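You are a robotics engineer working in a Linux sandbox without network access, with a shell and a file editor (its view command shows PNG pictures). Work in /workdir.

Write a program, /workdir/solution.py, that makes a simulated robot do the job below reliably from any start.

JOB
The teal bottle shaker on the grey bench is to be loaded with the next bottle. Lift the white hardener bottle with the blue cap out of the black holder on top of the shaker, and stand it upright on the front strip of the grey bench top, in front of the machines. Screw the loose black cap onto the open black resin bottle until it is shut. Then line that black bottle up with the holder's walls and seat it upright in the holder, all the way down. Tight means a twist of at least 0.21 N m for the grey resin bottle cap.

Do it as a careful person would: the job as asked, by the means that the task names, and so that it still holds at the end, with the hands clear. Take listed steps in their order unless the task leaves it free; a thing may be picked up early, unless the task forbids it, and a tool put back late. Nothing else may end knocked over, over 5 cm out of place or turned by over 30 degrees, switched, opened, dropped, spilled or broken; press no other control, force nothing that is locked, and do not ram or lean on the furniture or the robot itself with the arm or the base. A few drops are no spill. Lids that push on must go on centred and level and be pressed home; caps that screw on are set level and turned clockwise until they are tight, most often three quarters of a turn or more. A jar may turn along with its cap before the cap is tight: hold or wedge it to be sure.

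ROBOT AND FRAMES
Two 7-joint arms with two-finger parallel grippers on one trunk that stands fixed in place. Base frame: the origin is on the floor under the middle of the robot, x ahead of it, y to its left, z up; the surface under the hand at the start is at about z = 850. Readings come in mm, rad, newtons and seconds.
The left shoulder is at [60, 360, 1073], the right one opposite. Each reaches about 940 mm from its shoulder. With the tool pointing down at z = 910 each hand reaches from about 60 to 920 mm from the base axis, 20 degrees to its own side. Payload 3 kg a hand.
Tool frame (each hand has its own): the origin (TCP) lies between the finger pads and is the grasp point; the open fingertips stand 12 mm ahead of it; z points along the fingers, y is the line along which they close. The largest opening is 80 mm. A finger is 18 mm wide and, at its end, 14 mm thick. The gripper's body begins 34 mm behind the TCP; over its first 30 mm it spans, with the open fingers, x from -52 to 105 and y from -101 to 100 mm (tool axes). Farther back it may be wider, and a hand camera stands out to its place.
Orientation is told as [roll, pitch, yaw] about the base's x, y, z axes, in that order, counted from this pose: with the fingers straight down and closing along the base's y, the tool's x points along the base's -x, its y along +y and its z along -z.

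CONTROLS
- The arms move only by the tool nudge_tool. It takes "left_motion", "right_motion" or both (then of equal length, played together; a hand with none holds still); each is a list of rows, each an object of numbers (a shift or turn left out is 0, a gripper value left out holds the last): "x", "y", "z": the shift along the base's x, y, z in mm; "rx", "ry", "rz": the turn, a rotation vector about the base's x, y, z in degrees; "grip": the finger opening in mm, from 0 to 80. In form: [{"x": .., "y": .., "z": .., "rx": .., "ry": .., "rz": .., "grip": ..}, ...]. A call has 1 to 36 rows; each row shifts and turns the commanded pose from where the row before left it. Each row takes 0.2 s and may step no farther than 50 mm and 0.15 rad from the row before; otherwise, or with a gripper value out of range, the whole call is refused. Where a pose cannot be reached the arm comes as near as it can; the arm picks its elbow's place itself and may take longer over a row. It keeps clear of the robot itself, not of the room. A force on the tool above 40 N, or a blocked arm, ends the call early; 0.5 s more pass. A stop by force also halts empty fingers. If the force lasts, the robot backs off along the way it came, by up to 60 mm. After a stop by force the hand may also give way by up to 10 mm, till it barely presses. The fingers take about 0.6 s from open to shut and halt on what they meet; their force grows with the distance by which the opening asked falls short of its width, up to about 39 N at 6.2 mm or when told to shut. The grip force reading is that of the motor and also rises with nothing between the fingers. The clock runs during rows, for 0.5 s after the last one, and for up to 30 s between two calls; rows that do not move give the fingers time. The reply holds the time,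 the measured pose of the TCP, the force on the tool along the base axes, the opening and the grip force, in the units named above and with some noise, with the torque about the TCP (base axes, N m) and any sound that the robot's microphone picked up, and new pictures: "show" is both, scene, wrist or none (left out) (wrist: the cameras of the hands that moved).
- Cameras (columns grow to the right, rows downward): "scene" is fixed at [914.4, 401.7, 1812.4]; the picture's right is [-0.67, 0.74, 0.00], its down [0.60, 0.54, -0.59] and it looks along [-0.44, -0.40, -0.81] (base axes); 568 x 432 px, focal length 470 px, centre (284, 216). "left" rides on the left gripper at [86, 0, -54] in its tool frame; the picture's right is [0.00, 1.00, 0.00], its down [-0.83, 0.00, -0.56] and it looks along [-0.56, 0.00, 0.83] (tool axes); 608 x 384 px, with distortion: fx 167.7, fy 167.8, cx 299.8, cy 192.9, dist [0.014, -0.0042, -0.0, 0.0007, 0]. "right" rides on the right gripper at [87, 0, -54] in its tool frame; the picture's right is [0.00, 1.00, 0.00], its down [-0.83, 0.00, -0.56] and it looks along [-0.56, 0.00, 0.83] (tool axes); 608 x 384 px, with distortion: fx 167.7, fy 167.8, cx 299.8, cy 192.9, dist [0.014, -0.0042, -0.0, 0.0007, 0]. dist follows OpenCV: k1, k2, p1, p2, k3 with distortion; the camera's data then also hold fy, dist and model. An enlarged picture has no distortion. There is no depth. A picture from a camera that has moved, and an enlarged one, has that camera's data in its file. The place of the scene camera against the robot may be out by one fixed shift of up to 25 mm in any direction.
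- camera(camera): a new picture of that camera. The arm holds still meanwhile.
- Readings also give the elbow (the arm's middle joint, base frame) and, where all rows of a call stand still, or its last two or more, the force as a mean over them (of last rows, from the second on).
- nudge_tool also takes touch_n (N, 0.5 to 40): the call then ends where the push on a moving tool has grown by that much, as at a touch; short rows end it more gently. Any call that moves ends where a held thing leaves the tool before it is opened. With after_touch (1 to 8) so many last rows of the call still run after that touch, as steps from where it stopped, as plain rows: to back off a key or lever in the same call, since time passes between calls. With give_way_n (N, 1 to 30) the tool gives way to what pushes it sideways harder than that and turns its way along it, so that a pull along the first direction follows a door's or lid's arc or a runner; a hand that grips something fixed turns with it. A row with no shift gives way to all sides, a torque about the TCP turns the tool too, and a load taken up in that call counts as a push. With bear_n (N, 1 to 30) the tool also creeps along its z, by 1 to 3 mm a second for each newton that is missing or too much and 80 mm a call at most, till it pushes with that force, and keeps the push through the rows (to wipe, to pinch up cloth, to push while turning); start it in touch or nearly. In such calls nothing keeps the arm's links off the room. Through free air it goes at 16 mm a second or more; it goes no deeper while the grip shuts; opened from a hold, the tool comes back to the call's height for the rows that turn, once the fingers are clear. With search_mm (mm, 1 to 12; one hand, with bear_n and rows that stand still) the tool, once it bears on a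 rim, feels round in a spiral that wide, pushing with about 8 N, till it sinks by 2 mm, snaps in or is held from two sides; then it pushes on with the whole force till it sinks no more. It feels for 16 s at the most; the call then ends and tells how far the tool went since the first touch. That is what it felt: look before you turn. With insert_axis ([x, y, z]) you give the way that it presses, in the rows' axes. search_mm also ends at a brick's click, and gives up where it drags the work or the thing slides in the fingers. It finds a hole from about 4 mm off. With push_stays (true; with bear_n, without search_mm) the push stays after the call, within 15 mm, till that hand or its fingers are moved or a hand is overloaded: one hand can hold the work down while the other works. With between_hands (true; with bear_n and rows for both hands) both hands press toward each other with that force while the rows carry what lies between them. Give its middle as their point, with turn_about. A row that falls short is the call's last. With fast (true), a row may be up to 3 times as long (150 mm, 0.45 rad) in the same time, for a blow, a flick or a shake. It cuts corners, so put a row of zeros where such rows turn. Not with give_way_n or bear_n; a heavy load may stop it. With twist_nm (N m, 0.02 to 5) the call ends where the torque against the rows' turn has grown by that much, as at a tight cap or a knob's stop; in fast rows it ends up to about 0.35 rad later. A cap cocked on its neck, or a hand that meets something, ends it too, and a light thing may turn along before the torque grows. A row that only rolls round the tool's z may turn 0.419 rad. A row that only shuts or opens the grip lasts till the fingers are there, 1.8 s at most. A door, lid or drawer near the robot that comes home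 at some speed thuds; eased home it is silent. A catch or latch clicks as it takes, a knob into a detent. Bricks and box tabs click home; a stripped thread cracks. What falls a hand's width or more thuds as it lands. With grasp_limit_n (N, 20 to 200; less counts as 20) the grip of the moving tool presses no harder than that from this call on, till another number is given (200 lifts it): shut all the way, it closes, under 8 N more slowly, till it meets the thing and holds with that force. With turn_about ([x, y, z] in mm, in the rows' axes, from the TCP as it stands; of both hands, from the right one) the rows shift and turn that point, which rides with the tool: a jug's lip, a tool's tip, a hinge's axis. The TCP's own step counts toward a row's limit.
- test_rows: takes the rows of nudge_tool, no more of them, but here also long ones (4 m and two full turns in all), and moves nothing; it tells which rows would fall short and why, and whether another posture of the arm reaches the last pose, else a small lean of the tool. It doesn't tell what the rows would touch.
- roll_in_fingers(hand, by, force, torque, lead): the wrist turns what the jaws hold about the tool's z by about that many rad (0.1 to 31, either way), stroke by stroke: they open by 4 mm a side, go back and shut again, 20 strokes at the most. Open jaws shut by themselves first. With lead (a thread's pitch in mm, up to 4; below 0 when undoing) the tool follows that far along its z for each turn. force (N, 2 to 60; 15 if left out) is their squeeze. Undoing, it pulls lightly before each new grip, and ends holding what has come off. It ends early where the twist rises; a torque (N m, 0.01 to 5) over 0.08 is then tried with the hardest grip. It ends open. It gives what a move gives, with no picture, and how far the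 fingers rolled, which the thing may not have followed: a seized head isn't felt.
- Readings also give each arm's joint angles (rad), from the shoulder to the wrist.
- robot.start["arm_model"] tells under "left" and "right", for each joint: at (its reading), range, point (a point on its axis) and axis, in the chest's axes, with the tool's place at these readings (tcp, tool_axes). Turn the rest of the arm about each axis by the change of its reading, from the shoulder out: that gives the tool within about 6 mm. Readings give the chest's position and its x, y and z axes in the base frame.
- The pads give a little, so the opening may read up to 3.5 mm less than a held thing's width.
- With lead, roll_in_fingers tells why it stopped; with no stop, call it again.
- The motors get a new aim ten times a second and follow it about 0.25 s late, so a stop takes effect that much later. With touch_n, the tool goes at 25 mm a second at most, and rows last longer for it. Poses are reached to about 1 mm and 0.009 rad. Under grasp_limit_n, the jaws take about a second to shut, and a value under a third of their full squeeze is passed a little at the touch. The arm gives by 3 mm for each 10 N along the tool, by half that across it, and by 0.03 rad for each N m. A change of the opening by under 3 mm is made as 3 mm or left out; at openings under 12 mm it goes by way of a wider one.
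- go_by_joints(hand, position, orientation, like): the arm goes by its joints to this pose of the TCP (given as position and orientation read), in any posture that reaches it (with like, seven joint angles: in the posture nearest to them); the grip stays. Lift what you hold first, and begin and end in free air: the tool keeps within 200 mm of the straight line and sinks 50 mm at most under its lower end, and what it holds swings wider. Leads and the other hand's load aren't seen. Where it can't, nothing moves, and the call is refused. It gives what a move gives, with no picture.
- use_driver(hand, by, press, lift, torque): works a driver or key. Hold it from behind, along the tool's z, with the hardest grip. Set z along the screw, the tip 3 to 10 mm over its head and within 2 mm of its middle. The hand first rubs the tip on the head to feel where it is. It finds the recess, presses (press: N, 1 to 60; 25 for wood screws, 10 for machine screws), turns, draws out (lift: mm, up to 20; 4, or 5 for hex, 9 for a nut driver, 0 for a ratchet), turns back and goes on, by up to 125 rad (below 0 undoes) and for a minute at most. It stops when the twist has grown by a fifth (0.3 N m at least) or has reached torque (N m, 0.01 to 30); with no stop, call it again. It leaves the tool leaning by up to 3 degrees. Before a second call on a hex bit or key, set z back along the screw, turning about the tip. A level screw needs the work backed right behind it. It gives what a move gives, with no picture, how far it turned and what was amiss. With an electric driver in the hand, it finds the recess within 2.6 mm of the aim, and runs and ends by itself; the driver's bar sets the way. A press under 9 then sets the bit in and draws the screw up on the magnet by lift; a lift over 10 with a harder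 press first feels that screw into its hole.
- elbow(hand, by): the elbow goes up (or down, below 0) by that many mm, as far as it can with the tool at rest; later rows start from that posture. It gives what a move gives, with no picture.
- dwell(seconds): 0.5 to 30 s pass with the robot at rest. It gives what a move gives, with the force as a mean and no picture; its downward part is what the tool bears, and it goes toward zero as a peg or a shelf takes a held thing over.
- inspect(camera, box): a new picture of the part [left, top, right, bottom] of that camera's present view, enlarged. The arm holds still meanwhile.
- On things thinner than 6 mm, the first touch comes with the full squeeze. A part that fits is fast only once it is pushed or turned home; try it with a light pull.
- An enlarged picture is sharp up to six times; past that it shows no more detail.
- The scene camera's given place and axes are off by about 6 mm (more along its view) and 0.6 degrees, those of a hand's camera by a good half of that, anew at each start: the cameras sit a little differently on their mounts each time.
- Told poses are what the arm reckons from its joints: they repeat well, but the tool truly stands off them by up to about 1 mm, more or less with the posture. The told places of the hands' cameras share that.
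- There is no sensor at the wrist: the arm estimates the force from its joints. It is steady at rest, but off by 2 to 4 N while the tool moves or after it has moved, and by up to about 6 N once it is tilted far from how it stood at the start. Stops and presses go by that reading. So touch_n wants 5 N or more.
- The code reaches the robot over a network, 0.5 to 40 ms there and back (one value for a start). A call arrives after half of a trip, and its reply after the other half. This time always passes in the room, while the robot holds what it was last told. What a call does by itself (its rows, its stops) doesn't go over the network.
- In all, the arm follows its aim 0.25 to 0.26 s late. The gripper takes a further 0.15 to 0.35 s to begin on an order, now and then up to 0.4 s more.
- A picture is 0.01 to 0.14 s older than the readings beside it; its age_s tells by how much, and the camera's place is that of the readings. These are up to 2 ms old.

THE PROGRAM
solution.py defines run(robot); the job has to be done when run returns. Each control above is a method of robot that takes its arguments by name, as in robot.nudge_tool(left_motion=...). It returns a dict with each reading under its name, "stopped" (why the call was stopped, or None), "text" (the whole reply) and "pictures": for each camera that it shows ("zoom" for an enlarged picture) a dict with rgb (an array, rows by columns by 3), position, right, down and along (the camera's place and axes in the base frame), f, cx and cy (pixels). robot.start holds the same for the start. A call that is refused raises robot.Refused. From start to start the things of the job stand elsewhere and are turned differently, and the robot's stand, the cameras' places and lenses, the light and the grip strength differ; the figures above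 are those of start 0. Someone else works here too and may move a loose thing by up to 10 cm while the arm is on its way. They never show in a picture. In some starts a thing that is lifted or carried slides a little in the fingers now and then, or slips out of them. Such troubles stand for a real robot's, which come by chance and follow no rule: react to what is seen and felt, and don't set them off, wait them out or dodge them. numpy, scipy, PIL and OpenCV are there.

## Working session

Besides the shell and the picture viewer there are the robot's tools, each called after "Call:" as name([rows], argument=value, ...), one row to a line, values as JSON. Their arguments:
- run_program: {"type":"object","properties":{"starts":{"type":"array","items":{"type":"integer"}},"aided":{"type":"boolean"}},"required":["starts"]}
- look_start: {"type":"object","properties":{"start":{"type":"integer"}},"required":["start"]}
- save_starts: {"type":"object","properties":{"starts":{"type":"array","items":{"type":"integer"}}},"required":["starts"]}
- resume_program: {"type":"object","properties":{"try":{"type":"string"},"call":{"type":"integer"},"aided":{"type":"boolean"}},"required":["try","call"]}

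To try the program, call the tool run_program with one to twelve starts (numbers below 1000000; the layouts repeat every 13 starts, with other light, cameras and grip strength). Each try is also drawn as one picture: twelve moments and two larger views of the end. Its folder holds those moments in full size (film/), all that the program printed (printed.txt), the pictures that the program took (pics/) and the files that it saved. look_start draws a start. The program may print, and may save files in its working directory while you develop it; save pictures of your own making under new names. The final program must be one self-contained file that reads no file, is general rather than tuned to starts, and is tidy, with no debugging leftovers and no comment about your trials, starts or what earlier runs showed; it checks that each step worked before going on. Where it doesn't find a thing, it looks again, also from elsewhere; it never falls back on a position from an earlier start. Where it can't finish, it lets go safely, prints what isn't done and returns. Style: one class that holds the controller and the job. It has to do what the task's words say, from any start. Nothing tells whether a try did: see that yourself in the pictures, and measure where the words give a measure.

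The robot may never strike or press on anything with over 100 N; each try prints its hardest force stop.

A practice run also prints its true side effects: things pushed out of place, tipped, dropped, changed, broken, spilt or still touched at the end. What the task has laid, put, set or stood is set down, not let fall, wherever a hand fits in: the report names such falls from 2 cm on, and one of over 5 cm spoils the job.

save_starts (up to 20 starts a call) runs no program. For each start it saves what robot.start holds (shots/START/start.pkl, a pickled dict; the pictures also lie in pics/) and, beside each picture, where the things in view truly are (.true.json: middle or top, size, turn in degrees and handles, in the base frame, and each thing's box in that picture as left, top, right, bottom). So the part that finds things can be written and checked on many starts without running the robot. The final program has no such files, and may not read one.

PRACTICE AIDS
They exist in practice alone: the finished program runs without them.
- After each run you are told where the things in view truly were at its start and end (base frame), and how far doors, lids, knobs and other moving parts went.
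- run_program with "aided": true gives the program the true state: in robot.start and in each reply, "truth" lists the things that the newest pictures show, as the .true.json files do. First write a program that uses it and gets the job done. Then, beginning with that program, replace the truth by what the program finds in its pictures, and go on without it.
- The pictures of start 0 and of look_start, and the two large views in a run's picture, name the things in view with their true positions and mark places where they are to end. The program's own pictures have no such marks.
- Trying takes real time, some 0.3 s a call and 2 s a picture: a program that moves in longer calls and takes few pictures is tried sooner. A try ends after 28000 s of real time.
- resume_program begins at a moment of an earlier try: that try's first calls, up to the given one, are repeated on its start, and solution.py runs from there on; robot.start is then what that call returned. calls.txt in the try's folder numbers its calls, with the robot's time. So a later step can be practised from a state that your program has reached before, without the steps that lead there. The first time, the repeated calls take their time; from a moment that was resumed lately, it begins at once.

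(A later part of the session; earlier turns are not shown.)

Call:
run_program(starts=[104,108,110,111,112,113,114], aided=true)

```text
start 104: the program ran to its end; ended at 120 s after 49 calls; force stops 0; side effects: none; picture: runs/009_start104/film.png
truly, at the start (base frame, mm): hardener bottle middle [789.0, -198.0, 1020.0], turned -97.0 degrees; resin bench front edge top [560.0, 360.0, 850.0], turned -90.0 degrees; grey resin bottle middle [589.0, -120.0, 934.0], turned 54.0 degrees; hardener bottle cap middle [789.0, -198.0, 1087.0], turned -97.0 degrees; grey resin bottle cap middle [550.0, -250.0, 860.0], turned 90.0 degrees; bottle shaker mix button middle [695.0, -175.0, 898.0], slid to -0.0 (shut 0.0, open 3.0); bottle shaker holder middle [790.0, -190.0, 960.0], slid to -0.0 (shut -8.0, open 8.0); bottle shaker power switch middle [695.0, -135.0, 902.0], turned to -7.0 degrees (shut -7.0, open 7.0); bottle shaker plug middle [740.0, -345.0, 882.0], turned 90.0 degrees; stirring stick middle [696.0, -460.0, 920.0], turned 90.0 degrees; stirrer pot middle [680.0, -460.0, 890.0], turned 90.0 degrees; bottle shaker middle [790.0, -190.0, 892.0], turned -90.0 degrees; mixing cup middle [570.0, -530.0, 893.0], turned -110.0 degrees; ultrasonic cleaner lid middle [804.0, 130.0, 1005.0], turned to -0.0 degrees (shut 0.0, open 95.0); sooty hot end middle [570.0, 150.0, 873.0], turned -90.0 degrees; sooty hot end middle [570.0, 80.0, 873.0], turned -90.0 degrees
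truly, at the end (base frame, mm): hardener bottle middle [560.0, 278.0, 924.0], turned -64.0 degrees; grey resin bottle middle [789.0, -190.0, 1030.0], turned 54.0 degrees; grey resin bottle cap middle [789.0, -190.0, 1108.0], turned -158.0 degrees; bottle shaker holder middle [790.0, -190.0, 960.0], slid to -0.0 (shut -8.0, open 8.0); bottle shaker middle [790.0, -190.0, 892.0], turned -90.0 degrees; bottle shaker power switch middle [695.0, -135.0, 902.0], turned to -7.0 degrees (shut -7.0, open 7.0); sanding stick middle [1090.0, -170.0, 1248.0], turned -90.0 degrees; bottle shaker plug middle [740.0, -345.0, 882.0], turned 90.0 degrees; bottle shaker cord middle [830.0, -316.0, 865.0]; nozzle spanner middle [1090.0, -52.0, 1253.0], turned -90.0 degrees; ultrasonic cleaner lid middle [804.0, 130.0, 1005.0], turned to -0.0 degrees (shut 0.0, open 95.0); stirring stick middle [696.0, -460.0, 920.0], turned 90.0 degrees; hardener bottle cap middle [560.0, 278.0, 991.0], turned -64.0 degrees; stirrer pot middle [680.0, -460.0, 890.0], turned 90.0 degrees; washed resin rabbit middle [564.0, 510.0, 882.0], turned -90.0 degrees; vacuum pot power switch middle [775.0, -495.0, 905.0], turned to -7.0 degrees (shut -7.0, open 7.0)
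truly, parts that move: bottle shaker mix button slides from 0 (shut) to 3 (open) mm: -0 at the start, -0 to -0 on the way, -0 at the end; bottle shaker holder slides from -8 (shut) to 8 (open) mm: -0 at the start, -0 to -0 on the way, -0 at the end; bottle shaker power switch turns from -7 (shut) to 7 (open) degrees: -7 at the start, -7 to -7 on the way, -7 at the end; ultrasonic cleaner lid turns from 0 (shut) to 95 (open) degrees: -0 at the start, -0 to -0 on the way, -0 at the end; vacuum pot power switch turns from -7 (shut) to 7 (open) degrees: -7 at the start, -7 to -7 on the way, -7 at the end; resin bench fourth top drawer slides from 0 (shut) to 360 (open) mm: 0 at the start, 0 to 0 on the way, 0 at the end; ultrasonic cleaner clean button slides from 0 (shut) to 3 (open) mm: -0 at the start, -0 to -0 on the way, -0 at the end; ultrasonic cleaner power switch turns from -7 (shut) to 7 (open) degrees: -7 at the start, -7 to -7 on the way, -7 at the end

start 108: the program ran to its end; ended at 120 s after 49 calls; force stops 0; side effects: none; picture: runs/009_start108/film.png
truly, at the start (base frame, mm): hardener bottle middle [790.0, -190.0, 1020.0], turned 90.0 degrees; resin bench front edge top [560.0, 360.0, 850.0], turned -90.0 degrees; grey resin bottle middle [564.0, -86.0, 934.0], turned -156.0 degrees; hardener bottle cap middle [790.0, -190.0, 1087.0], turned 90.0 degrees; stirring stick middle [696.0, -460.0, 920.0], turned 90.0 degrees; bottle shaker holder middle [790.0, -190.0, 960.0], slid to -0.0 (shut -8.0, open 8.0); bottle shaker plug middle [740.0, -345.0, 882.0], turned 90.0 degrees; grey resin bottle cap middle [550.0, -250.0, 860.0], turned 90.0 degrees; bottle shaker mix button middle [695.0, -175.0, 898.0], slid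 to -0.0 (shut 0.0, open 3.0); stirrer pot middle [680.0, -460.0, 890.0], turned 90.0 degrees; bottle shaker power switch middle [695.0, -135.0, 902.0], turned to -7.0 degrees (shut -7.0, open 7.0); mixing cup middle [570.0, -530.0, 893.0], turned -110.0 degrees; vacuum pot power switch middle [775.0, -495.0, 905.0], turned to -7.0 degrees (shut -7.0, open 7.0); ultrasonic cleaner lid middle [804.0, 130.0, 1005.0], turned to -0.0 degrees (shut 0.0, open 95.0); bottle shaker middle [790.0, -190.0, 892.0], turned -90.0 degrees; sooty hot end middle [570.0, 80.0, 873.0], turned -90.0 degrees
truly, at the end (base frame, mm): hardener bottle middle [559.0, 274.0, 924.0], turned 125.0 degrees; resin bench front edge top [560.0, 360.0, 850.0], turned -90.0 degrees; grey resin bottle middle [793.0, -190.0, 1030.0], turned -157.0 degrees; grey resin bottle cap middle [793.0, -190.0, 1108.0], turned -169.0 degrees; bottle shaker holder middle [790.0, -190.0, 960.0], slid to -0.0 (shut -8.0, open 8.0); bottle shaker middle [790.0, -190.0, 892.0], turned -90.0 degrees; bottle shaker mix button middle [695.0, -175.0, 898.0], slid to -0.0 (shut 0.0, open 3.0); bottle shaker power switch middle [695.0, -135.0, 902.0], turned to -7.0 degrees (shut -7.0, open 7.0); sanding stick middle [1090.0, -170.0, 1248.0], turned -90.0 degrees; bottle shaker plug middle [740.0, -345.0, 882.0], turned 90.0 degrees; bottle shaker cord middle [830.0, -316.0, 865.0]; nozzle spanner middle [1090.0, -52.0, 1253.0], turned -90.0 degrees; ultrasonic cleaner lid middle [804.0, 130.0, 1005.0], turned to -0.0 degrees (shut 0.0, open 95.0); stirring stick middle [696.0, -460.0, 920.0], turned 90.0 degrees; hardener bottle cap middle [559.0, 274.0, 991.0], turned 125.0 degrees; stirrer pot middle [680.0, -460.0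, 890.0], turned 90.0 degrees
truly, parts that move: bottle shaker holder slides from -8 (shut) to 8 (open) mm: -0 at the start, -0 to -0 on the way, -0 at the end; bottle shaker mix button slides from 0 (shut) to 3 (open) mm: -0 at the start, -0 to -0 on the way, -0 at the end; bottle shaker power switch turns from -7 (shut) to 7 (open) degrees: -7 at the start, -7 to -7 on the way, -7 at the end; vacuum pot power switch turns from -7 (shut) to 7 (open) degrees: -7 at the start, -7 to -7 on the way, -7 at the end; ultrasonic cleaner lid turns from 0 (shut) to 95 (open) degrees: -0 at the start, -0 to -0 on the way, -0 at the end; vacuum pot lid turns from 0 (shut) to 100 (open) degrees: -0 at the start, -0 to -0 on the way, -0 at the end; ultrasonic cleaner clean button slides from 0 (shut) to 3 (open) mm: -0 at the start, -0 to -0 on the way, -0 at the end; ultrasonic cleaner power switch turns from -7 (shut) to 7 (open) degrees: -7 at the start, -7 to -7 on the way, -7 at the end

start 110: the program ran to its end; ended at 119 s after 49 calls; force stops 1, the hardest at 40 N; side effects: hardener bottle was let fall 4 cm into its place; picture: runs/009_start110/film.png
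truly, at the start (base frame, mm): hardener bottle middle [840.0, -190.0, 1020.0], turned 90.0 degrees; resin bench front edge top [610.0, 360.0, 850.0], turned -90.0 degrees; grey resin bottle middle [640.0, -98.0, 934.0], turned 62.0 degrees; hardener bottle cap middle [840.0, -190.0, 1087.0], turned 90.0 degrees; ultrasonic cleaner lid middle [854.0, 130.0, 1005.0], turned to -0.0 degrees (shut 0.0, open 95.0); sooty hot end middle [620.0, 150.0, 873.0], turned -90.0 degrees; sooty hot end middle [620.0, 80.0, 873.0], turned -90.0 degrees; ultrasonic cleaner power switch middle [774.0, 200.0, 902.0], turned to -7.0 degrees (shut -7.0, open 7.0); ultrasonic cleaner clean button middle [774.0, 155.0, 898.0], slid to -0.0 (shut 0.0, open 3.0); bottle shaker holder middle [840.0, -190.0, 960.0], slid to -0.0 (shut -8.0, open 8.0); stirring stick middle [746.0, -460.0, 920.0], turned 90.0 degrees; grey resin bottle cap middle [600.0, -250.0, 860.0], turned 90.0 degrees; bottle shaker mix button middle [745.0, -175.0, 898.0], slid to -0.0 (shut 0.0, open 3.0); curing chamber door middle [762.0, 466.0, 1044.0], turned to 0.0 degrees (shut 0.0, open 110.0); bottle shaker plug middle [790.0, -345.0, 882.0], turned 90.0 degrees; bottle shaker power switch middle [745.0, -135.0, 902.0], turned to -7.0 degrees (shut -7.0, open 7.0)
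truly, at the end (base frame, mm): hardener bottle middle [837.0, -201.0, 1020.0], turned 105.0 degrees; resin bench front edge top [610.0, 360.0, 850.0], turned -90.0 degrees; grey resin bottle middle [650.0, -216.0, 886.0], turned 87.0 degrees; hardener bottle cap middle [837.0, -201.0, 1087.0], turned 105.0 degrees; bottle shaker holder middle [840.0, -196.0, 960.0], slid to 6.2 (shut -8.0, open 8.0); bottle shaker middle [840.0, -190.0, 892.0], turned -90.0 degrees; bottle shaker power switch middle [745.0, -135.0, 902.0], turned to -7.0 degrees (shut -7.0, open 7.0); sanding stick middle [1140.0, -170.0, 1248.0], turned -90.0 degrees; bottle shaker plug middle [790.0, -345.0, 882.0], turned 90.0 degrees; bottle shaker cord middle [880.0, -316.0, 865.0]; nozzle spanner middle [1140.0, -52.0, 1253.0], turned -90.0 degrees; ultrasonic cleaner lid middle [854.0, 130.0, 1005.0], turned to -0.0 degrees (shut 0.0, open 95.0); stirring stick middle [746.0, -460.0, 920.0], turned 90.0 degrees; grey resin bottle cap middle [572.0, -213.0, 886.0], turned 88.0 degrees; stirrer pot middle [730.0, -460.0, 890.0], turned 90.0 degrees; vacuum pot power switch middle [825.0, -495.0, 905.0], turned to -7.0 degrees (shut -7.0, open 7.0)
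truly, parts that move: ultrasonic cleaner lid turns from 0 (shut) to 95 (open) degrees: -0 at the start, -0 to -0 on the way, -0 at the end; ultrasonic cleaner power switch turns from -7 (shut) to 7 (open) degrees: -7 at the start, -7 to -7 on the way, -7 at the end; ultrasonic cleaner clean button slides from 0 (shut) to 3 (open) mm: -0 at the start, -0 to -0 on the way, -0 at the end; bottle shaker holder slides from -8 (shut) to 8 (open) mm: -0 at the start, -0 to 8 on the way, 6.2 at the end; bottle shaker mix button slides from 0 (shut) to 3 (open) mm: -0 at the start, -0 to -0 on the way, -0 at the end; curing chamber door turns from 0 (shut) to 110 (open) degrees: 0 at the start, 0 to 0 on the way, 0 at the end; bottle shaker power switch turns from -7 (shut) to 7 (open) degrees: -7 at the start, -7 to -7 on the way, -7 at the end; vacuum pot power switch turns from -7 (shut) to 7 (open) degrees: -7 at the start, -7 to -7 on the way, -7 at the end

start 111: the program ran to its end; ended at 120 s after 49 calls; force stops 0; side effects: none; picture: runs/009_start111/film.png
truly, at the start (base frame, mm): hardener bottle middle [740.0, -190.0, 1020.0], turned 90.0 degrees; resin bench front edge top [510.0, 360.0, 850.0], turned -90.0 degrees; grey resin bottle middle [533.0, -105.0, 934.0], turned -131.0 degrees; bottle shaker holder well top [740.0, -190.0, 946.0], turned -90.0 degrees; ultrasonic cleaner lid middle [754.0, 130.0, 1005.0], turned to -0.0 degrees (shut 0.0, open 95.0); ultrasonic cleaner clean button middle [674.0, 155.0, 898.0], slid to -0.0 (shut 0.0, open 3.0); ultrasonic cleaner power switch middle [674.0, 200.0, 902.0], turned to -7.0 degrees (shut -7.0, open 7.0); hardener bottle cap middle [740.0, -190.0, 1087.0], turned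 90.0 degrees; sooty hot end middle [520.0, 150.0, 873.0], turned -90.0 degrees; sooty hot end middle [520.0, 80.0, 873.0], turned -90.0 degrees; curing chamber door middle [662.0, 466.0, 1044.0], turned to 0.0 degrees (shut 0.0, open 110.0); stirring stick middle [646.0, -460.0, 920.0], turned 90.0 degrees; bottle shaker power switch middle [645.0, -135.0, 902.0], turned to -7.0 degrees (shut -7.0, open 7.0); bottle shaker holder middle [740.0, -190.0, 960.0], slid to -0.0 (shut -8.0, open 8.0); bottle shaker plug middle [690.0, -345.0, 882.0], turned 90.0 degrees; stirrer pot middle [630.0, -460.0, 890.0], turned 90.0 degrees
truly, at the end (base frame, mm): hardener bottle middle [508.0, 273.0, 924.0], turned 122.0 degrees; grey resin bottle middle [739.0, -190.0, 1030.0], turned -132.0 degrees; grey resin bottle cap middle [739.0, -190.0, 1108.0], turned -164.0 degrees; bottle shaker holder middle [740.0, -190.0, 960.0], slid to 0.0 (shut -8.0, open 8.0); bottle shaker middle [740.0, -190.0, 892.0], turned -90.0 degrees; bottle shaker mix button middle [645.0, -175.0, 898.0], slid to -0.0 (shut 0.0, open 3.0); bottle shaker power switch middle [645.0, -135.0, 902.0], turned to -7.0 degrees (shut -7.0, open 7.0); sanding stick middle [1040.0, -170.0, 1248.0], turned -90.0 degrees; bottle shaker plug middle [690.0, -345.0, 882.0], turned 90.0 degrees; bottle shaker cord middle [780.0, -316.0, 865.0]; nozzle spanner middle [1040.0, -52.0, 1253.0], turned -90.0 degrees; hardener bottle cap middle [508.0, 273.0, 991.0], turned 122.0 degrees; ultrasonic cleaner lid middle [754.0, 130.0, 1005.0], turned to -0.0 degrees (shut 0.0, open 95.0); stirring stick middle [646.0, -460.0, 920.0], turned 90.0 degrees; curing chamber door middle [662.0, 466.0, 1044.0], turned to 0.0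 degrees (shut 0.0, open 110.0); stirrer pot middle [630.0, -460.0, 890.0], turned 90.0 degrees
truly, parts that move: ultrasonic cleaner lid turns from 0 (shut) to 95 (open) degrees: -0 at the start, -0 to -0 on the way, -0 at the end; ultrasonic cleaner clean button slides from 0 (shut) to 3 (open) mm: -0 at the start, -0 to -0 on the way, -0 at the end; ultrasonic cleaner power switch turns from -7 (shut) to 7 (open) degrees: -7 at the start, -7 to -7 on the way, -7 at the end; curing chamber door turns from 0 (shut) to 110 (open) degrees: 0 at the start, 0 to 0 on the way, 0 at the end; bottle shaker power switch turns from -7 (shut) to 7 (open) degrees: -7 at the start, -7 to -7 on the way, -7 at the end; bottle shaker holder slides from -8 (shut) to 8 (open) mm: -0 at the start, -0 to -0 on the way, 0 at the end; vacuum pot lid turns from 0 (shut) to 100 (open) degrees: -0 at the start, -0 to -0 on the way, -0 at the end; vacuum pot power switch turns from -7 (shut) to 7 (open) degrees: -7 at the start, -7 to -7 on the way, -7 at the end

start 112: the program ran to its end; ended at 121 s after 49 calls; force stops 0; side effects: none; picture: runs/009_start112/film.png
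truly, at the start (base frame, mm): hardener bottle middle [740.0, -190.0, 1020.0], turned 90.0 degrees; resin bench front edge top [510.0, 360.0, 850.0], turned -90.0 degrees; grey resin bottle middle [532.0, -93.0, 934.0], turned 99.0 degrees; bottle shaker holder well top [740.0, -190.0, 946.0], turned -90.0 degrees; ultrasonic cleaner lid middle [754.0, 130.0, 1005.0], turned to -0.0 degrees (shut 0.0, open 95.0); ultrasonic cleaner power switch middle [674.0, 200.0, 902.0], turned to -7.0 degrees (shut -7.0, open 7.0); curing chamber door middle [662.0, 466.0, 1044.0], turned to 0.0 degrees (shut 0.0, open 110.0); ultrasonic cleaner clean button middle [674.0, 155.0, 898.0], slid to -0.0 (shut 0.0, open 3.0); hardener bottle cap middle [740.0, -190.0, 1087.0], turned 90.0 degrees; sooty hot end middle [520.0, 150.0, 873.0], turned -90.0 degrees; grey resin bottle cap middle [500.0, -250.0, 860.0], turned 90.0 degrees; sooty hot end middle [520.0, 80.0, 873.0], turned -90.0 degrees; bottle shaker mix button middle [645.0, -175.0, 898.0], slid to -0.0 (shut 0.0, open 3.0); bottle shaker holder middle [740.0, -190.0, 960.0], slid to -0.0 (shut -8.0, open 8.0); curing chamber cure button middle [655.0, 462.0, 896.0], slid to -0.0 (shut 0.0, open 3.0); bottle shaker power switch middle [645.0, -135.0, 902.0], turned to -7.0 degrees (shut -7.0, open 7.0)
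truly, at the end (base frame, mm): hardener bottle middle [513.0, 275.0, 924.0], turned 118.0 degrees; grey resin bottle middle [740.0, -190.0, 1030.0], turned 96.0 degrees; grey resin bottle cap middle [740.0, -190.0, 1108.0], turned -167.0 degrees; bottle shaker holder middle [740.0, -190.0, 960.0], slid to 0.0 (shut -8.0, open 8.0); bottle shaker middle [740.0, -190.0, 892.0], turned -90.0 degrees; bottle shaker power switch middle [645.0, -135.0, 902.0], turned to -7.0 degrees (shut -7.0, open 7.0); sanding stick middle [1040.0, -170.0, 1248.0], turned -90.0 degrees; bottle shaker plug middle [690.0, -345.0, 882.0], turned 90.0 degrees; bottle shaker cord middle [780.0, -316.0, 865.0]; nozzle spanner middle [1040.0, -52.0, 1253.0], turned -90.0 degrees; hardener bottle cap middle [513.0, 275.0, 991.0], turned 118.0 degrees; ultrasonic cleaner lid middle [754.0, 130.0, 1005.0], turned to -0.0 degrees (shut 0.0, open 95.0); stirring stick middle [646.0, -460.0, 920.0], turned 90.0 degrees; washed resin rabbit middle [514.0, 510.0, 882.0], turned -90.0 degrees; curing chamber door middle [662.0, 466.0, 1044.0], turned to 0.0 degrees (shut 0.0, open 110.0); washed resin castle middle [510.0, 410.0, 882.0], turned -90.0 degrees
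truly, parts that move: ultrasonic cleaner lid turns from 0 (shut) to 95 (open) degrees: -0 at the start, -0 to -0 on the way, -0 at the end; ultrasonic cleaner power switch turns from -7 (shut) to 7 (open) degrees: -7 at the start, -7 to -7 on the way, -7 at the end; curing chamber door turns from 0 (shut) to 110 (open) degrees: 0 at the start, 0 to 0 on the way, 0 at the end; ultrasonic cleaner clean button slides from 0 (shut) to 3 (open) mm: -0 at the start, -0 to -0 on the way, -0 at the end; bottle shaker mix button slides from 0 (shut) to 3 (open) mm: -0 at the start, -0 to -0 on the way, -0 at the end; bottle shaker holder slides from -8 (shut) to 8 (open) mm: -0 at the start, -0 to -0 on the way, 0 at the end; curing chamber cure button slides from 0 (shut) to 3 (open) mm: -0 at the start, -0 to -0 on the way, -0 at the end; bottle shaker power switch turns from -7 (shut) to 7 (open) degrees: -7 at the start, -7 to -7 on the way, -7 at the end

start 113: the program ran to its end; ended at 121 s after 49 calls; force stops 0; side effects: none; picture: runs/009_start113/film.png
truly, at the start (base frame, mm): hardener bottle middle [740.0, -190.0, 1020.0], turned 90.0 degrees; resin bench front edge top [510.0, 360.0, 850.0], turned -90.0 degrees; grey resin bottle middle [514.0, -119.0, 934.0], turned 30.0 degrees; hardener bottle cap middle [740.0, -190.0, 1087.0], turned 90.0 degrees; stirring stick middle [646.0, -460.0, 920.0], turned 90.0 degrees; ultrasonic cleaner lid middle [754.0, 130.0, 1005.0], turned to -0.0 degrees (shut 0.0, open 95.0); grey resin bottle cap middle [500.0, -250.0, 860.0], turned 90.0 degrees; stirrer pot middle [630.0, -460.0, 890.0], turned 90.0 degrees; bottle shaker plug middle [690.0, -345.0, 882.0], turned 90.0 degrees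; mixing cup middle [520.0, -530.0, 893.0], turned -110.0 degrees; bottle shaker holder middle [740.0, -190.0, 960.0], slid to -0.0 (shut -8.0, open 8.0); bottle shaker mix button middle [645.0, -175.0, 898.0], slid to -0.0 (shut 0.0, open 3.0); bottle shaker power switch middle [645.0, -135.0, 902.0], turned to -7.0 degrees (shut -7.0, open 7.0); vacuum pot power switch middle [725.0, -495.0, 905.0], turned to -7.0 degrees (shut -7.0, open 7.0); ultrasonic cleaner clean button middle [674.0, 155.0, 898.0], slid to -0.0 (shut 0.0, open 3.0); ultrasonic cleaner power switch middle [674.0, 200.0, 902.0], turned to -7.0 degrees (shut -7.0, open 7.0)
truly, at the end (base frame, mm): hardener bottle middle [507.0, 272.0, 924.0], turned 123.0 degrees; grey resin bottle middle [739.0, -188.0, 1030.0], turned 30.0 degrees; grey resin bottle cap middle [739.0, -188.0, 1108.0], turned -169.0 degrees; bottle shaker holder middle [740.0, -190.0, 960.0], slid to -0.1 (shut -8.0, open 8.0); bottle shaker middle [740.0, -190.0, 892.0], turned -90.0 degrees; bottle shaker mix button middle [645.0, -175.0, 898.0], slid to -0.0 (shut 0.0, open 3.0); bottle shaker power switch middle [645.0, -135.0, 902.0], turned to -7.0 degrees (shut -7.0, open 7.0); sanding stick middle [1040.0, -170.0, 1248.0], turned -90.0 degrees; bottle shaker plug middle [690.0, -345.0, 882.0], turned 90.0 degrees; bottle shaker cord middle [780.0, -316.0, 865.0]; nozzle spanner middle [1040.0, -52.0, 1253.0], turned -90.0 degrees; hardener bottle cap middle [507.0, 272.0, 991.0], turned 123.0 degrees; ultrasonic cleaner lid middle [754.0, 130.0, 1005.0], turned to -0.0 degrees (shut 0.0, open 95.0); stirring stick middle [646.0, -460.0, 920.0], turned 90.0 degrees; curing chamber door middle [662.0, 466.0, 1044.0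], turned to 0.0 degrees (shut 0.0, open 110.0); stirrer pot middle [630.0, -460.0, 890.0], turned 90.0 degrees
truly, parts that move: ultrasonic cleaner lid turns from 0 (shut) to 95 (open) degrees: -0 at the start, -0 to -0 on the way, -0 at the end; bottle shaker holder slides from -8 (shut) to 8 (open) mm: -0 at the start, -0.1 to -0 on the way, -0.1 at the end; bottle shaker mix button slides from 0 (shut) to 3 (open) mm: -0 at the start, -0 to -0 on the way, -0 at the end; bottle shaker power switch turns from -7 (shut) to 7 (open) degrees: -7 at the start, -7 to -7 on the way, -7 at the end; vacuum pot power switch turns from -7 (shut) to 7 (open) degrees: -7 at the start, -7 to -7 on the way, -7 at the end; ultrasonic cleaner clean button slides from 0 (shut) to 3 (open) mm: -0 at the start, -0 to -0 on the way, -0 at the end; ultrasonic cleaner power switch turns from -7 (shut) to 7 (open) degrees: -7 at the start, -7 to -7 on the way, -7 at the end; curing chamber door turns from 0 (shut) to 110 (open) degrees: 0 at the start, 0 to 0 on the way, 0 at the end

start 114: the program crashed; ended at 43 s after 28 calls; force stops 0; side effects: epoxy b tipped; epoxy b was dropped, not set down; picture: runs/009_start114/film.png
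truly, at the start (base frame, mm): hardener bottle middle [840.0, -190.0, 1020.0], turned 90.0 degrees; resin bench front edge top [610.0, 360.0, 850.0], turned -90.0 degrees; grey resin bottle middle [616.0, -84.0, 934.0], turned 171.0 degrees; hardener bottle cap middle [840.0, -190.0, 1087.0], turned 90.0 degrees; grey resin bottle cap middle [600.0, -250.0, 860.0], turned 90.0 degrees; bottle shaker mix button middle [745.0, -175.0, 898.0], slid to -0.0 (shut 0.0, open 3.0); bottle shaker holder middle [840.0, -190.0, 960.0], slid to -0.0 (shut -8.0, open 8.0); bottle shaker power switch middle [745.0, -135.0, 902.0], turned to -7.0 degrees (shut -7.0, open 7.0); bottle shaker plug middle [790.0, -345.0, 882.0], turned 90.0 degrees; stirring stick middle [746.0, -460.0, 920.0], turned 90.0 degrees; bottle shaker middle [840.0, -190.0, 892.0], turned -90.0 degrees; stirrer pot middle [730.0, -460.0, 890.0], turned 90.0 degrees; sooty hot end middle [620.0, 80.0, 873.0], turned -90.0 degrees; sooty hot end middle [620.0, 150.0, 873.0], turned -90.0 degrees; mixing cup middle [620.0, -530.0, 893.0], turned -110.0 degrees
truly, at the end (base frame, mm): hardener bottle middle [454.0, 286.0, 35.0], turned 168.0 degrees; resin bench front edge top [610.0, 360.0, 850.0], turned -90.0 degrees; grey resin bottle middle [616.0, -84.0, 934.0], turned 171.0 degrees; curing chamber door middle [762.0, 466.0, 1044.0], turned to 0.0 degrees (shut 0.0, open 110.0); ultrasonic cleaner power switch middle [773.0, 200.0, 902.0], turned to -7.0 degrees (shut -7.0, open 7.0); sooty hot end middle [620.0, 150.0, 873.0], turned -90.0 degrees; washed resin castle middle [610.0, 410.0, 882.0], turned -90.0 degrees; ultrasonic cleaner clean button middle [774.0, 155.0, 898.0], slid to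 -0.0 (shut 0.0, open 3.0); ultrasonic cleaner lid middle [854.0, 130.0, 1005.0], turned to -0.0 degrees (shut 0.0, open 95.0); sooty hot end middle [620.0, 80.0, 873.0], turned -90.0 degrees; curing chamber cure button middle [755.0, 462.0, 896.0], slid to -0.0 (shut 0.0, open 3.0); washed resin rabbit middle [614.0, 510.0, 882.0], turned -90.0 degrees; curing chamber min dial middle [750.0, 515.0, 896.0], turned to 0.0 degrees (shut 0.0, open 120.0); curing chamber power switch middle [754.0, 570.0, 902.0], turned to -7.0 degrees (shut -7.0, open 7.0)
truly, parts that move: bottle shaker mix button slides from 0 (shut) to 3 (open) mm: -0 at the start, -0 to -0 on the way, -0 at the end; bottle shaker holder slides from -8 (shut) to 8 (open) mm: -0 at the start, -0 to -0 on the way, 0 at the end; bottle shaker power switch turns from -7 (shut) to 7 (open) degrees: -7 at the start, -7 to -7 on the way, -7 at the end; ultrasonic cleaner lid turns from 0 (shut) to 95 (open) degrees: -0 at the start, -0 to -0 on the way, -0 at the end; vacuum pot power switch turns from -7 (shut) to 7 (open) degrees: -7 at the start, -7 to -7 on the way, -7 at the end; ultrasonic cleaner clean button slides from 0 (shut) to 3 (open) mm: -0 at the start, -0 to -0 on the way, -0 at the end; ultrasonic cleaner power switch turns from -7 (shut) to 7 (open) degrees: -7 at the start, -7 to -7 on the way, -7 at the end; curing chamber door turns from 0 (shut) to 110 (open) degrees: 0 at the start, 0 to 0 on the way, 0 at the end
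Traceback (most recent call last):
  File "solution.py", line 118, in run
    d.take(robot.go_by_joints(hand='left',position=[float(a) for a in G-ax*110+[0,0,60]],orientation=rpy(R),like=[1.63,0.77,-0.79,2.03,-2.26,0.86,0]))
           ~~~~~~~~~~~~~~~~~~^^^^^^^^^^^^^^^^^^^^^^^^^^^^^^^^^^^^^^^^^^^^^^^^^^^^^^^^^^^^^^^^^^^^^^^^^^^^^^^^^^^^^^^^^^^^^^^^^^^^^^^^^^^^^^^^^^^^^^^^
Refused: it found no way there; nothing moved
```

```bash
cd /workdir; grep -H 'MOVED\|SHORT\|heard\|rolled' runs/009_*/log.txt | cut -c10-260; for f in runs/009_*/log.txt; do echo $f; grep ' rel ' $f | sed 's/.*gf \([0-9.]*\) Fz[^|]*|/|/; s/\[.stopped.*//; s/\[\]//' | awk -F'rel' '{print $2}' | cut -c1-24 | tr -d ' .' | sed 's/tilt/t/; s/|.*//' | tr '\n' ' '; echo; done
```

```text
start104/log.txt:['fingers rolled: 4.643', 'strokes: 4', 'stopped: the twist at the wrist rose to the torque asked for']
start108/log.txt:['fingers rolled: 4.625', 'strokes: 4', 'stopped: the twist at the wrist rose to the torque asked for']
start110/log.txt:['fingers rolled: 4.363', 'strokes: 4', 'stopped: the twist at the wrist rose to the torque asked for']
start110/log.txt:112.2 overW [ 840. -190. 1185.] w 39.2 gf 25.8 Fz -3.9  | MOVED hardener bottle [ 840. -192. 1020.]->[ 856. -211. 1023.] tilt 14 | in bottle rel [-24.  -3. -74.] tilt 18 | ottle cap rel [-2. -1. -0.] tilt 17 []
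start110/log.txt:114.7 inW [ 841. -190. 1157.] w 39.2 gf 26.3 Fz 0.4  | in bottle rel [-30.  -3. -71.] tilt 22 | ottle cap rel [-1. -0.  1.] tilt 22 | SHORT [ 841.1 -189.9 1157.4] ['stops so far: 1, the hardest at 40 N', 'stopped in row 7 (right hand)
start110/log.txt:118.8 done [ 811. -190. 1189.] w 79.6 gf 0.1 Fz 0.2  | MOVED hardener bottle [ 856. -211. 1023.]->[ 837. -201. 1020.] tilt 0 ['heard: thud, thud', 'stops so far: 1, the hardest at 40 N']
start111/log.txt:['fingers rolled: 4.643', 'strokes: 4', 'stopped: the twist at the wrist rose to the torque asked for']
start111/log.txt:103.9 overB3 [ 525. -105. 1059.] w 60.5 gf 0.1 Fz 0.7  | MOVED hardener bottle [510. 276. 924.]->[508. 273. 924.] tilt 0 []
start112/log.txt:['fingers rolled: 4.468', 'strokes: 4', 'stopped: the twist at the wrist rose to the torque asked for']
start112/log.txt:103.3 overB3 [ 522.  -93. 1060.] w 60.0 gf 0.1 Fz -0.1  | MOVED hardener bottle [509. 276. 924.]->[513. 275. 924.] tilt 0 []
start113/log.txt:['fingers rolled: 4.643', 'strokes: 4', 'stopped: the twist at the wrist rose to the torque asked for']
start113/log.txt:104.1 overB3 [ 507. -120. 1059.] w 59.5 gf 0.0 Fz 1.3  | MOVED hardener bottle [510. 275. 924.]->[507. 272. 924.] tilt 0 []
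start114/log.txt:30.5 lower [ 611.  276. 1132.] w 38.9 gf 32.7 Fz -1.6  | er bottle rel [  1.   1. -67.] tilt 0 | SHORT [ 611.4  276.3 1132.4] ['right hand out of reach, approached as far as the arm can: row 3 (row ']
start114/log.txt:35.3 overC [ 613.  276. 1121.] w 79.9 gf 0.1 Fz -1.5  | SHORT [ 613.2  275.6 1120.9] ['right hand out of reach, approached as far as the arm can: row 1 (row ']
start114/log.txt:36.0 overC2 [ 614.  274. 1122.] w 79.9 gf 0.0 Fz 0.0  | SHORT [ 613.6  273.5 1121.5] ['right hand out of reach, approached as far as the arm can: row 1 (row ']
start114/log.txt:36.9 overC3 [ 614.  273. 1120.] w 79.9 gf 0.1 Fz 0.5  | SHORT [ 614.4  272.6 1120.5] ['right hand out of reach, approached as far as the arm can: row 1 (row ']
start114/log.txt:38.3 atC [ 616.  270. 1119.] w 79.9 gf 0.1 Fz 0.8  | SHORT [ 616.3  269.9 1119.4] ['right hand out of reach, approached as far as the arm can: row 1 (row ']
start114/log.txt:41.7 liftC [ 618.  268. 1119.] w 0.0 gf 25.9 Fz 0.9  | ottle cap rel [ -18. -518. -259.] tilt 0 | SHORT [ 617.6  268.3 1119. ] ['right hand out of reach, approached as far as the arm can: row 1 (row ']
start114/log.txt:42.5 liftC2 [ 618.  267. 1119.] w 0.0 gf 25.9 Fz 0.2  | ottle cap rel [ -18. -517. -259.] tilt 0 | SHORT [ 617.8  267.3 1119.1] ['right hand out of reach, approached as far as the arm can: row 1 (row ']
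start114/log.txt:43.3 waitC [ 619.  264. 1119.] w 0.0 gf 25.8 Fz -0.4  | ottle cap rel [ -19. -514. -259.] tilt 0 | SHORT [ 619.1  264.1 1119.4] ['right hand out of reach, approached as far as the arm can: row 1 (row ']
runs/009_start104/log.txt
[10-67]t0 [01-66]t1 [01-68]t1 [-01-67]t0 [01-67]t0 [00-66]t0 [-01-67]t0 [-01-5]t0 [00-6]t0 [00-6]t0 [10-6]t0 [-01-5]t0 [-01-5]t0 [01-5]t0 [-10-78]t0 [-10-78]t0 [0-0-78]t0 [-0-0-78]t0 [-00-79]t0 [-0-0-78]t0 
runs/009_start108/log.txt
[-0-0-67]t0 [00-66]t0 [0-1-67]t0 [0-0-67]t0 [-1-1-67]t1 [-1-1-67]t1 [-0-1-67]t1 [-00-5]t0 [-10-5]t0 [-10-5]t0 [-00-5]t1 [-01-5]t1 [-10-5]t1 [-10-5]t0 [00-77]t0 [1-0-78]t0 [11-78]t0 [21-78]t1 [10-77]t0 [11-78]t0 
runs/009_start110/log.txt
[10-68]t0 [11-67]t1 [0-3-158]til [170-102-164]til [231-467-160]til [229-4688]til [229-46839]til [0-0-5]t0 [-0-0-5]t0 [00-5]t0 [-0-0-4]t0 [00-6]t0 [00-5]t0 [01-5]t0 [-1-0-77]t0 [-2-1-78]t1 [-10-78]t0 [-24-3-74]t1 [-30-3-71]t2 [-31-3-71]t2 
runs/009_start111/log.txt
[00-66]t0 [01-66]t0 [1-0-66]t0 [10-66]t0 [10-66]t0 [1-0-66]t0 [10-66]t0 [0-0-4]t0 [0-0-5]t0 [00-5]t0 [-00-5]t0 [0-0-4]t0 [0-0-5]t0 [0-1-4]t0 [10-78]t0 [1-0-78]t0 [1-0-79]t0 [0-1-78]t0 [-10-79]t0 [-00-79]t0 
runs/009_start112/log.txt
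[11-66]t0 [11-66]t1 [11-66]t1 [11-65]t1 [01-66]t1 [02-66]t1 [01-66]t1 [00-5]t0 [-00-5]t0 [00-5]t0 [-0-0-5]t0 [-0-0-5]t0 [0-0-5]t1 [0-0-4]t0 [00-78]t0 [1-0-78]t0 [2-0-78]t0 [10-77]t0 [11-77]t0 [1-0-78]t0 
runs/009_start113/log.txt
[00-67]t0 [-00-66]t0 [0-0-67]t0 [-0-0-67]t0 [00-67]t0 [00-67]t0 [-00-67]t0 [10-5]t0 [0-0-4]t0 [1-0-5]t0 [1-0-5]t0 [10-5]t1 [10-5]t1 [00-4]t0 [01-78]t0 [01-78]t0 [10-78]t0 [11-78]t1 [02-78]t1 [01-78]t0 
runs/009_start114/log.txt
[1-0-68]t0 [20-68]t0 [1-0-67]t0 [01-67]t1 [10-68]t0 [11-67]t0 [01-67]t0 [-16-520-259]til [-18-518-259]til [-18-517-259]til [-19-514-259]til 
```

```bash
cd /workdir; sed -n 7,15p runs/009_start110/log.txt | cut -c1-220; sed -n 11,15p runs/009_start114/log.txt | cut -c1-300; python3 - <<'E'
import pickle,glob
for run in ['009_start114','009_start110','008_start1','008_start12']:
    for f in sorted(glob.glob(f'runs/{run}/p0*.pkl'))[7:15]:
        d=pickle.load(open(f,'rb')); print(run[4:],f.split('/')[-1][5:-4],d['right_joint angles'],[l for l in d['text'].split('\n') if 'reach' in l and f.endswith(('lower.pkl','carry2.pkl'))])
E
```

```text
19.1 atH [ 840. -190. 1088.] w 79.9 gf 0.0 Fz 0.2  []
20.8 gripH [ 839. -190. 1088.] w 38.9 gf 26.5 Fz -0.7  | er bottle rel [  1.   0. -68.] tilt 0 []
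21.8 lift [ 840. -191. 1107.] w 38.9 gf 27.2 Fz -3.0  | er bottle rel [  1.   1. -67.] tilt 1 []
23.1 lift2 [ 840. -189. 1178.] w 0.0 gf 20.2 Fz 0.1  | er bottle rel [   0.   -3. -158.] tilt 0 ['stopped in row 4 (right hand): the held thing left the tool; the comma']
25.1 carry [ 670.  -90. 1184.] w 0.0 gf 20.4 Fz 0.4  | er bottle rel [ 170. -102. -164.] tilt 0 []
28.4 carry2 [ 609.  275. 1180.] w 0.0 gf 20.7 Fz -1.3  | er bottle rel [ 231. -467. -160.] tilt 0 []
30.4 lower [ 611.  276. 1012.] w 0.0 gf 20.5 Fz 0.9  | er bottle rel [ 229. -468.    8.] tilt 0 []
32.9 touch [611. 276. 981.] w 0.0 gf 20.2 Fz 0.8  | er bottle rel [ 229. -468.   39.] tilt 0 []
36.1 placed [ 609.  275. 1120.] w 79.9 gf 0.0 Fz -0.1  []
25.7 carry [ 670.  -90. 1185.] w 38.9 gf 33.2 Fz -2.0  | er bottle rel [  0.   1. -67.] tilt 1 []
29.4 carry2 [ 608.  274. 1180.] w 38.9 gf 33.0 Fz -1.9  | er bottle rel [  1.   0. -68.] tilt 0 []
30.5 lower [ 611.  276. 1132.] w 38.9 gf 32.7 Fz -1.6  | er bottle rel [  1.   1. -67.] tilt 0 | SHORT [ 611.4  276.3 1132.4] ['right hand out of reach, approached as far as the arm can: row 3 (row ']
32.1 touch [ 613.  278. 1121.] w 38.9 gf 33.1 Fz -2.3  | er bottle rel [  0.   1. -67.] tilt 0 ['right hand out of reach, approached as far as the arm can: row 5 (row ']
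34.5 placed [ 612.  278. 1121.] w 79.9 gf 0.1 Fz -0.3  ['right hand out of reach, approached as far as the arm can: row 1 (row ']
start114 gripH [0.119, 0.581, 0.133, 1.34, -0.127, 0.791, 0.108] []
start114 lift [0.119, 0.572, 0.134, 1.309, -0.124, 0.826, 0.105] []
start114 lift2 [0.127, 0.571, 0.138, 1.121, -0.113, 1.016, 0.091] []
start114 carry [0.164, 0.091, 0.26, 1.81, -0.009, 0.81, -0.016] []
start114 carry2 [0.75, 0.974, 0.412, 0.456, -0.41, 1.314, 0.148] []
start114 lower [0.831, 1.22, 0.55, 0.105, -0.579, 1.401, 0.099] ['right hand out of reach, approached as far as the arm can: row 3 (row 3: joint 4 at its end (1 is at the shoulder); short by 25.0 mm and 0.0 rad)']
start114 touch [0.813, 1.251, 0.946, 0.101, -0.97, 1.405, 0.11] []
start114 placed [0.815, 1.257, 1.016, 0.096, -1.04, 1.41, 0.11] []
start110 gripH [0.143, 0.579, 0.098, 1.346, -0.105, 0.784, 0.093] []
start110 lift [0.143, 0.574, 0.099, 1.304, -0.098, 0.833, 0.094] []
start110 lift2 [0.152, 0.571, 0.103, 1.126, -0.093, 1.014, 0.086] []
start110 carry [0.204, 0.091, 0.22, 1.812, -0.017, 0.806, -0.012] []
start110 carry2 [0.78, 0.948, 0.281, 0.487, -0.286, 1.288, 0.136] []
start110 lower [0.752, 0.824, 0.169, 1.134, -0.218, 0.757, 0.187] []
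start110 touch [0.752, 0.853, 0.164, 1.161, -0.225, 0.703, 0.194] []
start110 placed [0.764, 0.787, 0.185, 0.92, -0.195, 1.012, 0.155] []
start1 gripH [0.129, 0.579, 0.117, 1.347, -0.124, 0.778, 0.105] []
start1 lift [0.131, 0.576, 0.12, 1.299, -0.113, 0.84, 0.106] []
start1 lift2 [0.133, 0.567, 0.127, 1.124, -0.101, 1.016, 0.084] []
start1 carry [0.18, 0.089, 0.244, 1.815, -0.019, 0.801, -0.009] []
start1 carry2 [0.778, 0.962, 0.297, 0.466, -0.297, 1.293, 0.127] []
start1 lower [0.7, 0.831, 0.25, 1.138, -0.29, 0.766, 0.208] []
start1 touch [0.703, 0.85, 0.243, 1.152, -0.297, 0.731, 0.215] []
start1 placed [0.723, 0.796, 0.262, 0.916, -0.258, 1.018, 0.168] []
start12 gripH [0.141, 0.459, 0.192, 1.541, -0.204, 0.724, 0.239] []
start12 lift [0.143, 0.443, 0.192, 1.518, -0.199, 0.757, 0.239] []
start12 lift2 [0.143, 0.422, 0.202, 1.354, -0.168, 0.946, 0.206] []
start12 carry [0.208, 0.017, 0.321, 1.901, -0.061, 0.785, 0.126] []
start12 carry2 [0.841, 0.969, 0.367, 0.454, -0.412, 1.323, 0.23] ['right hand out of reach, approached as far as the arm can: row 13 (row 13: the arm is stretched; short by 17.0 mm and 0.017 rad)']
start12 lower [0.81, 0.878, 0.239, 1.049, -0.351, 0.822, 0.337] []
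start12 touch [0.81, 0.895, 0.234, 1.065, -0.356, 0.791, 0.344] []
start12 placed [0.841, 0.873, 0.251, 0.778, -0.314, 1.093, 0.274] []
```

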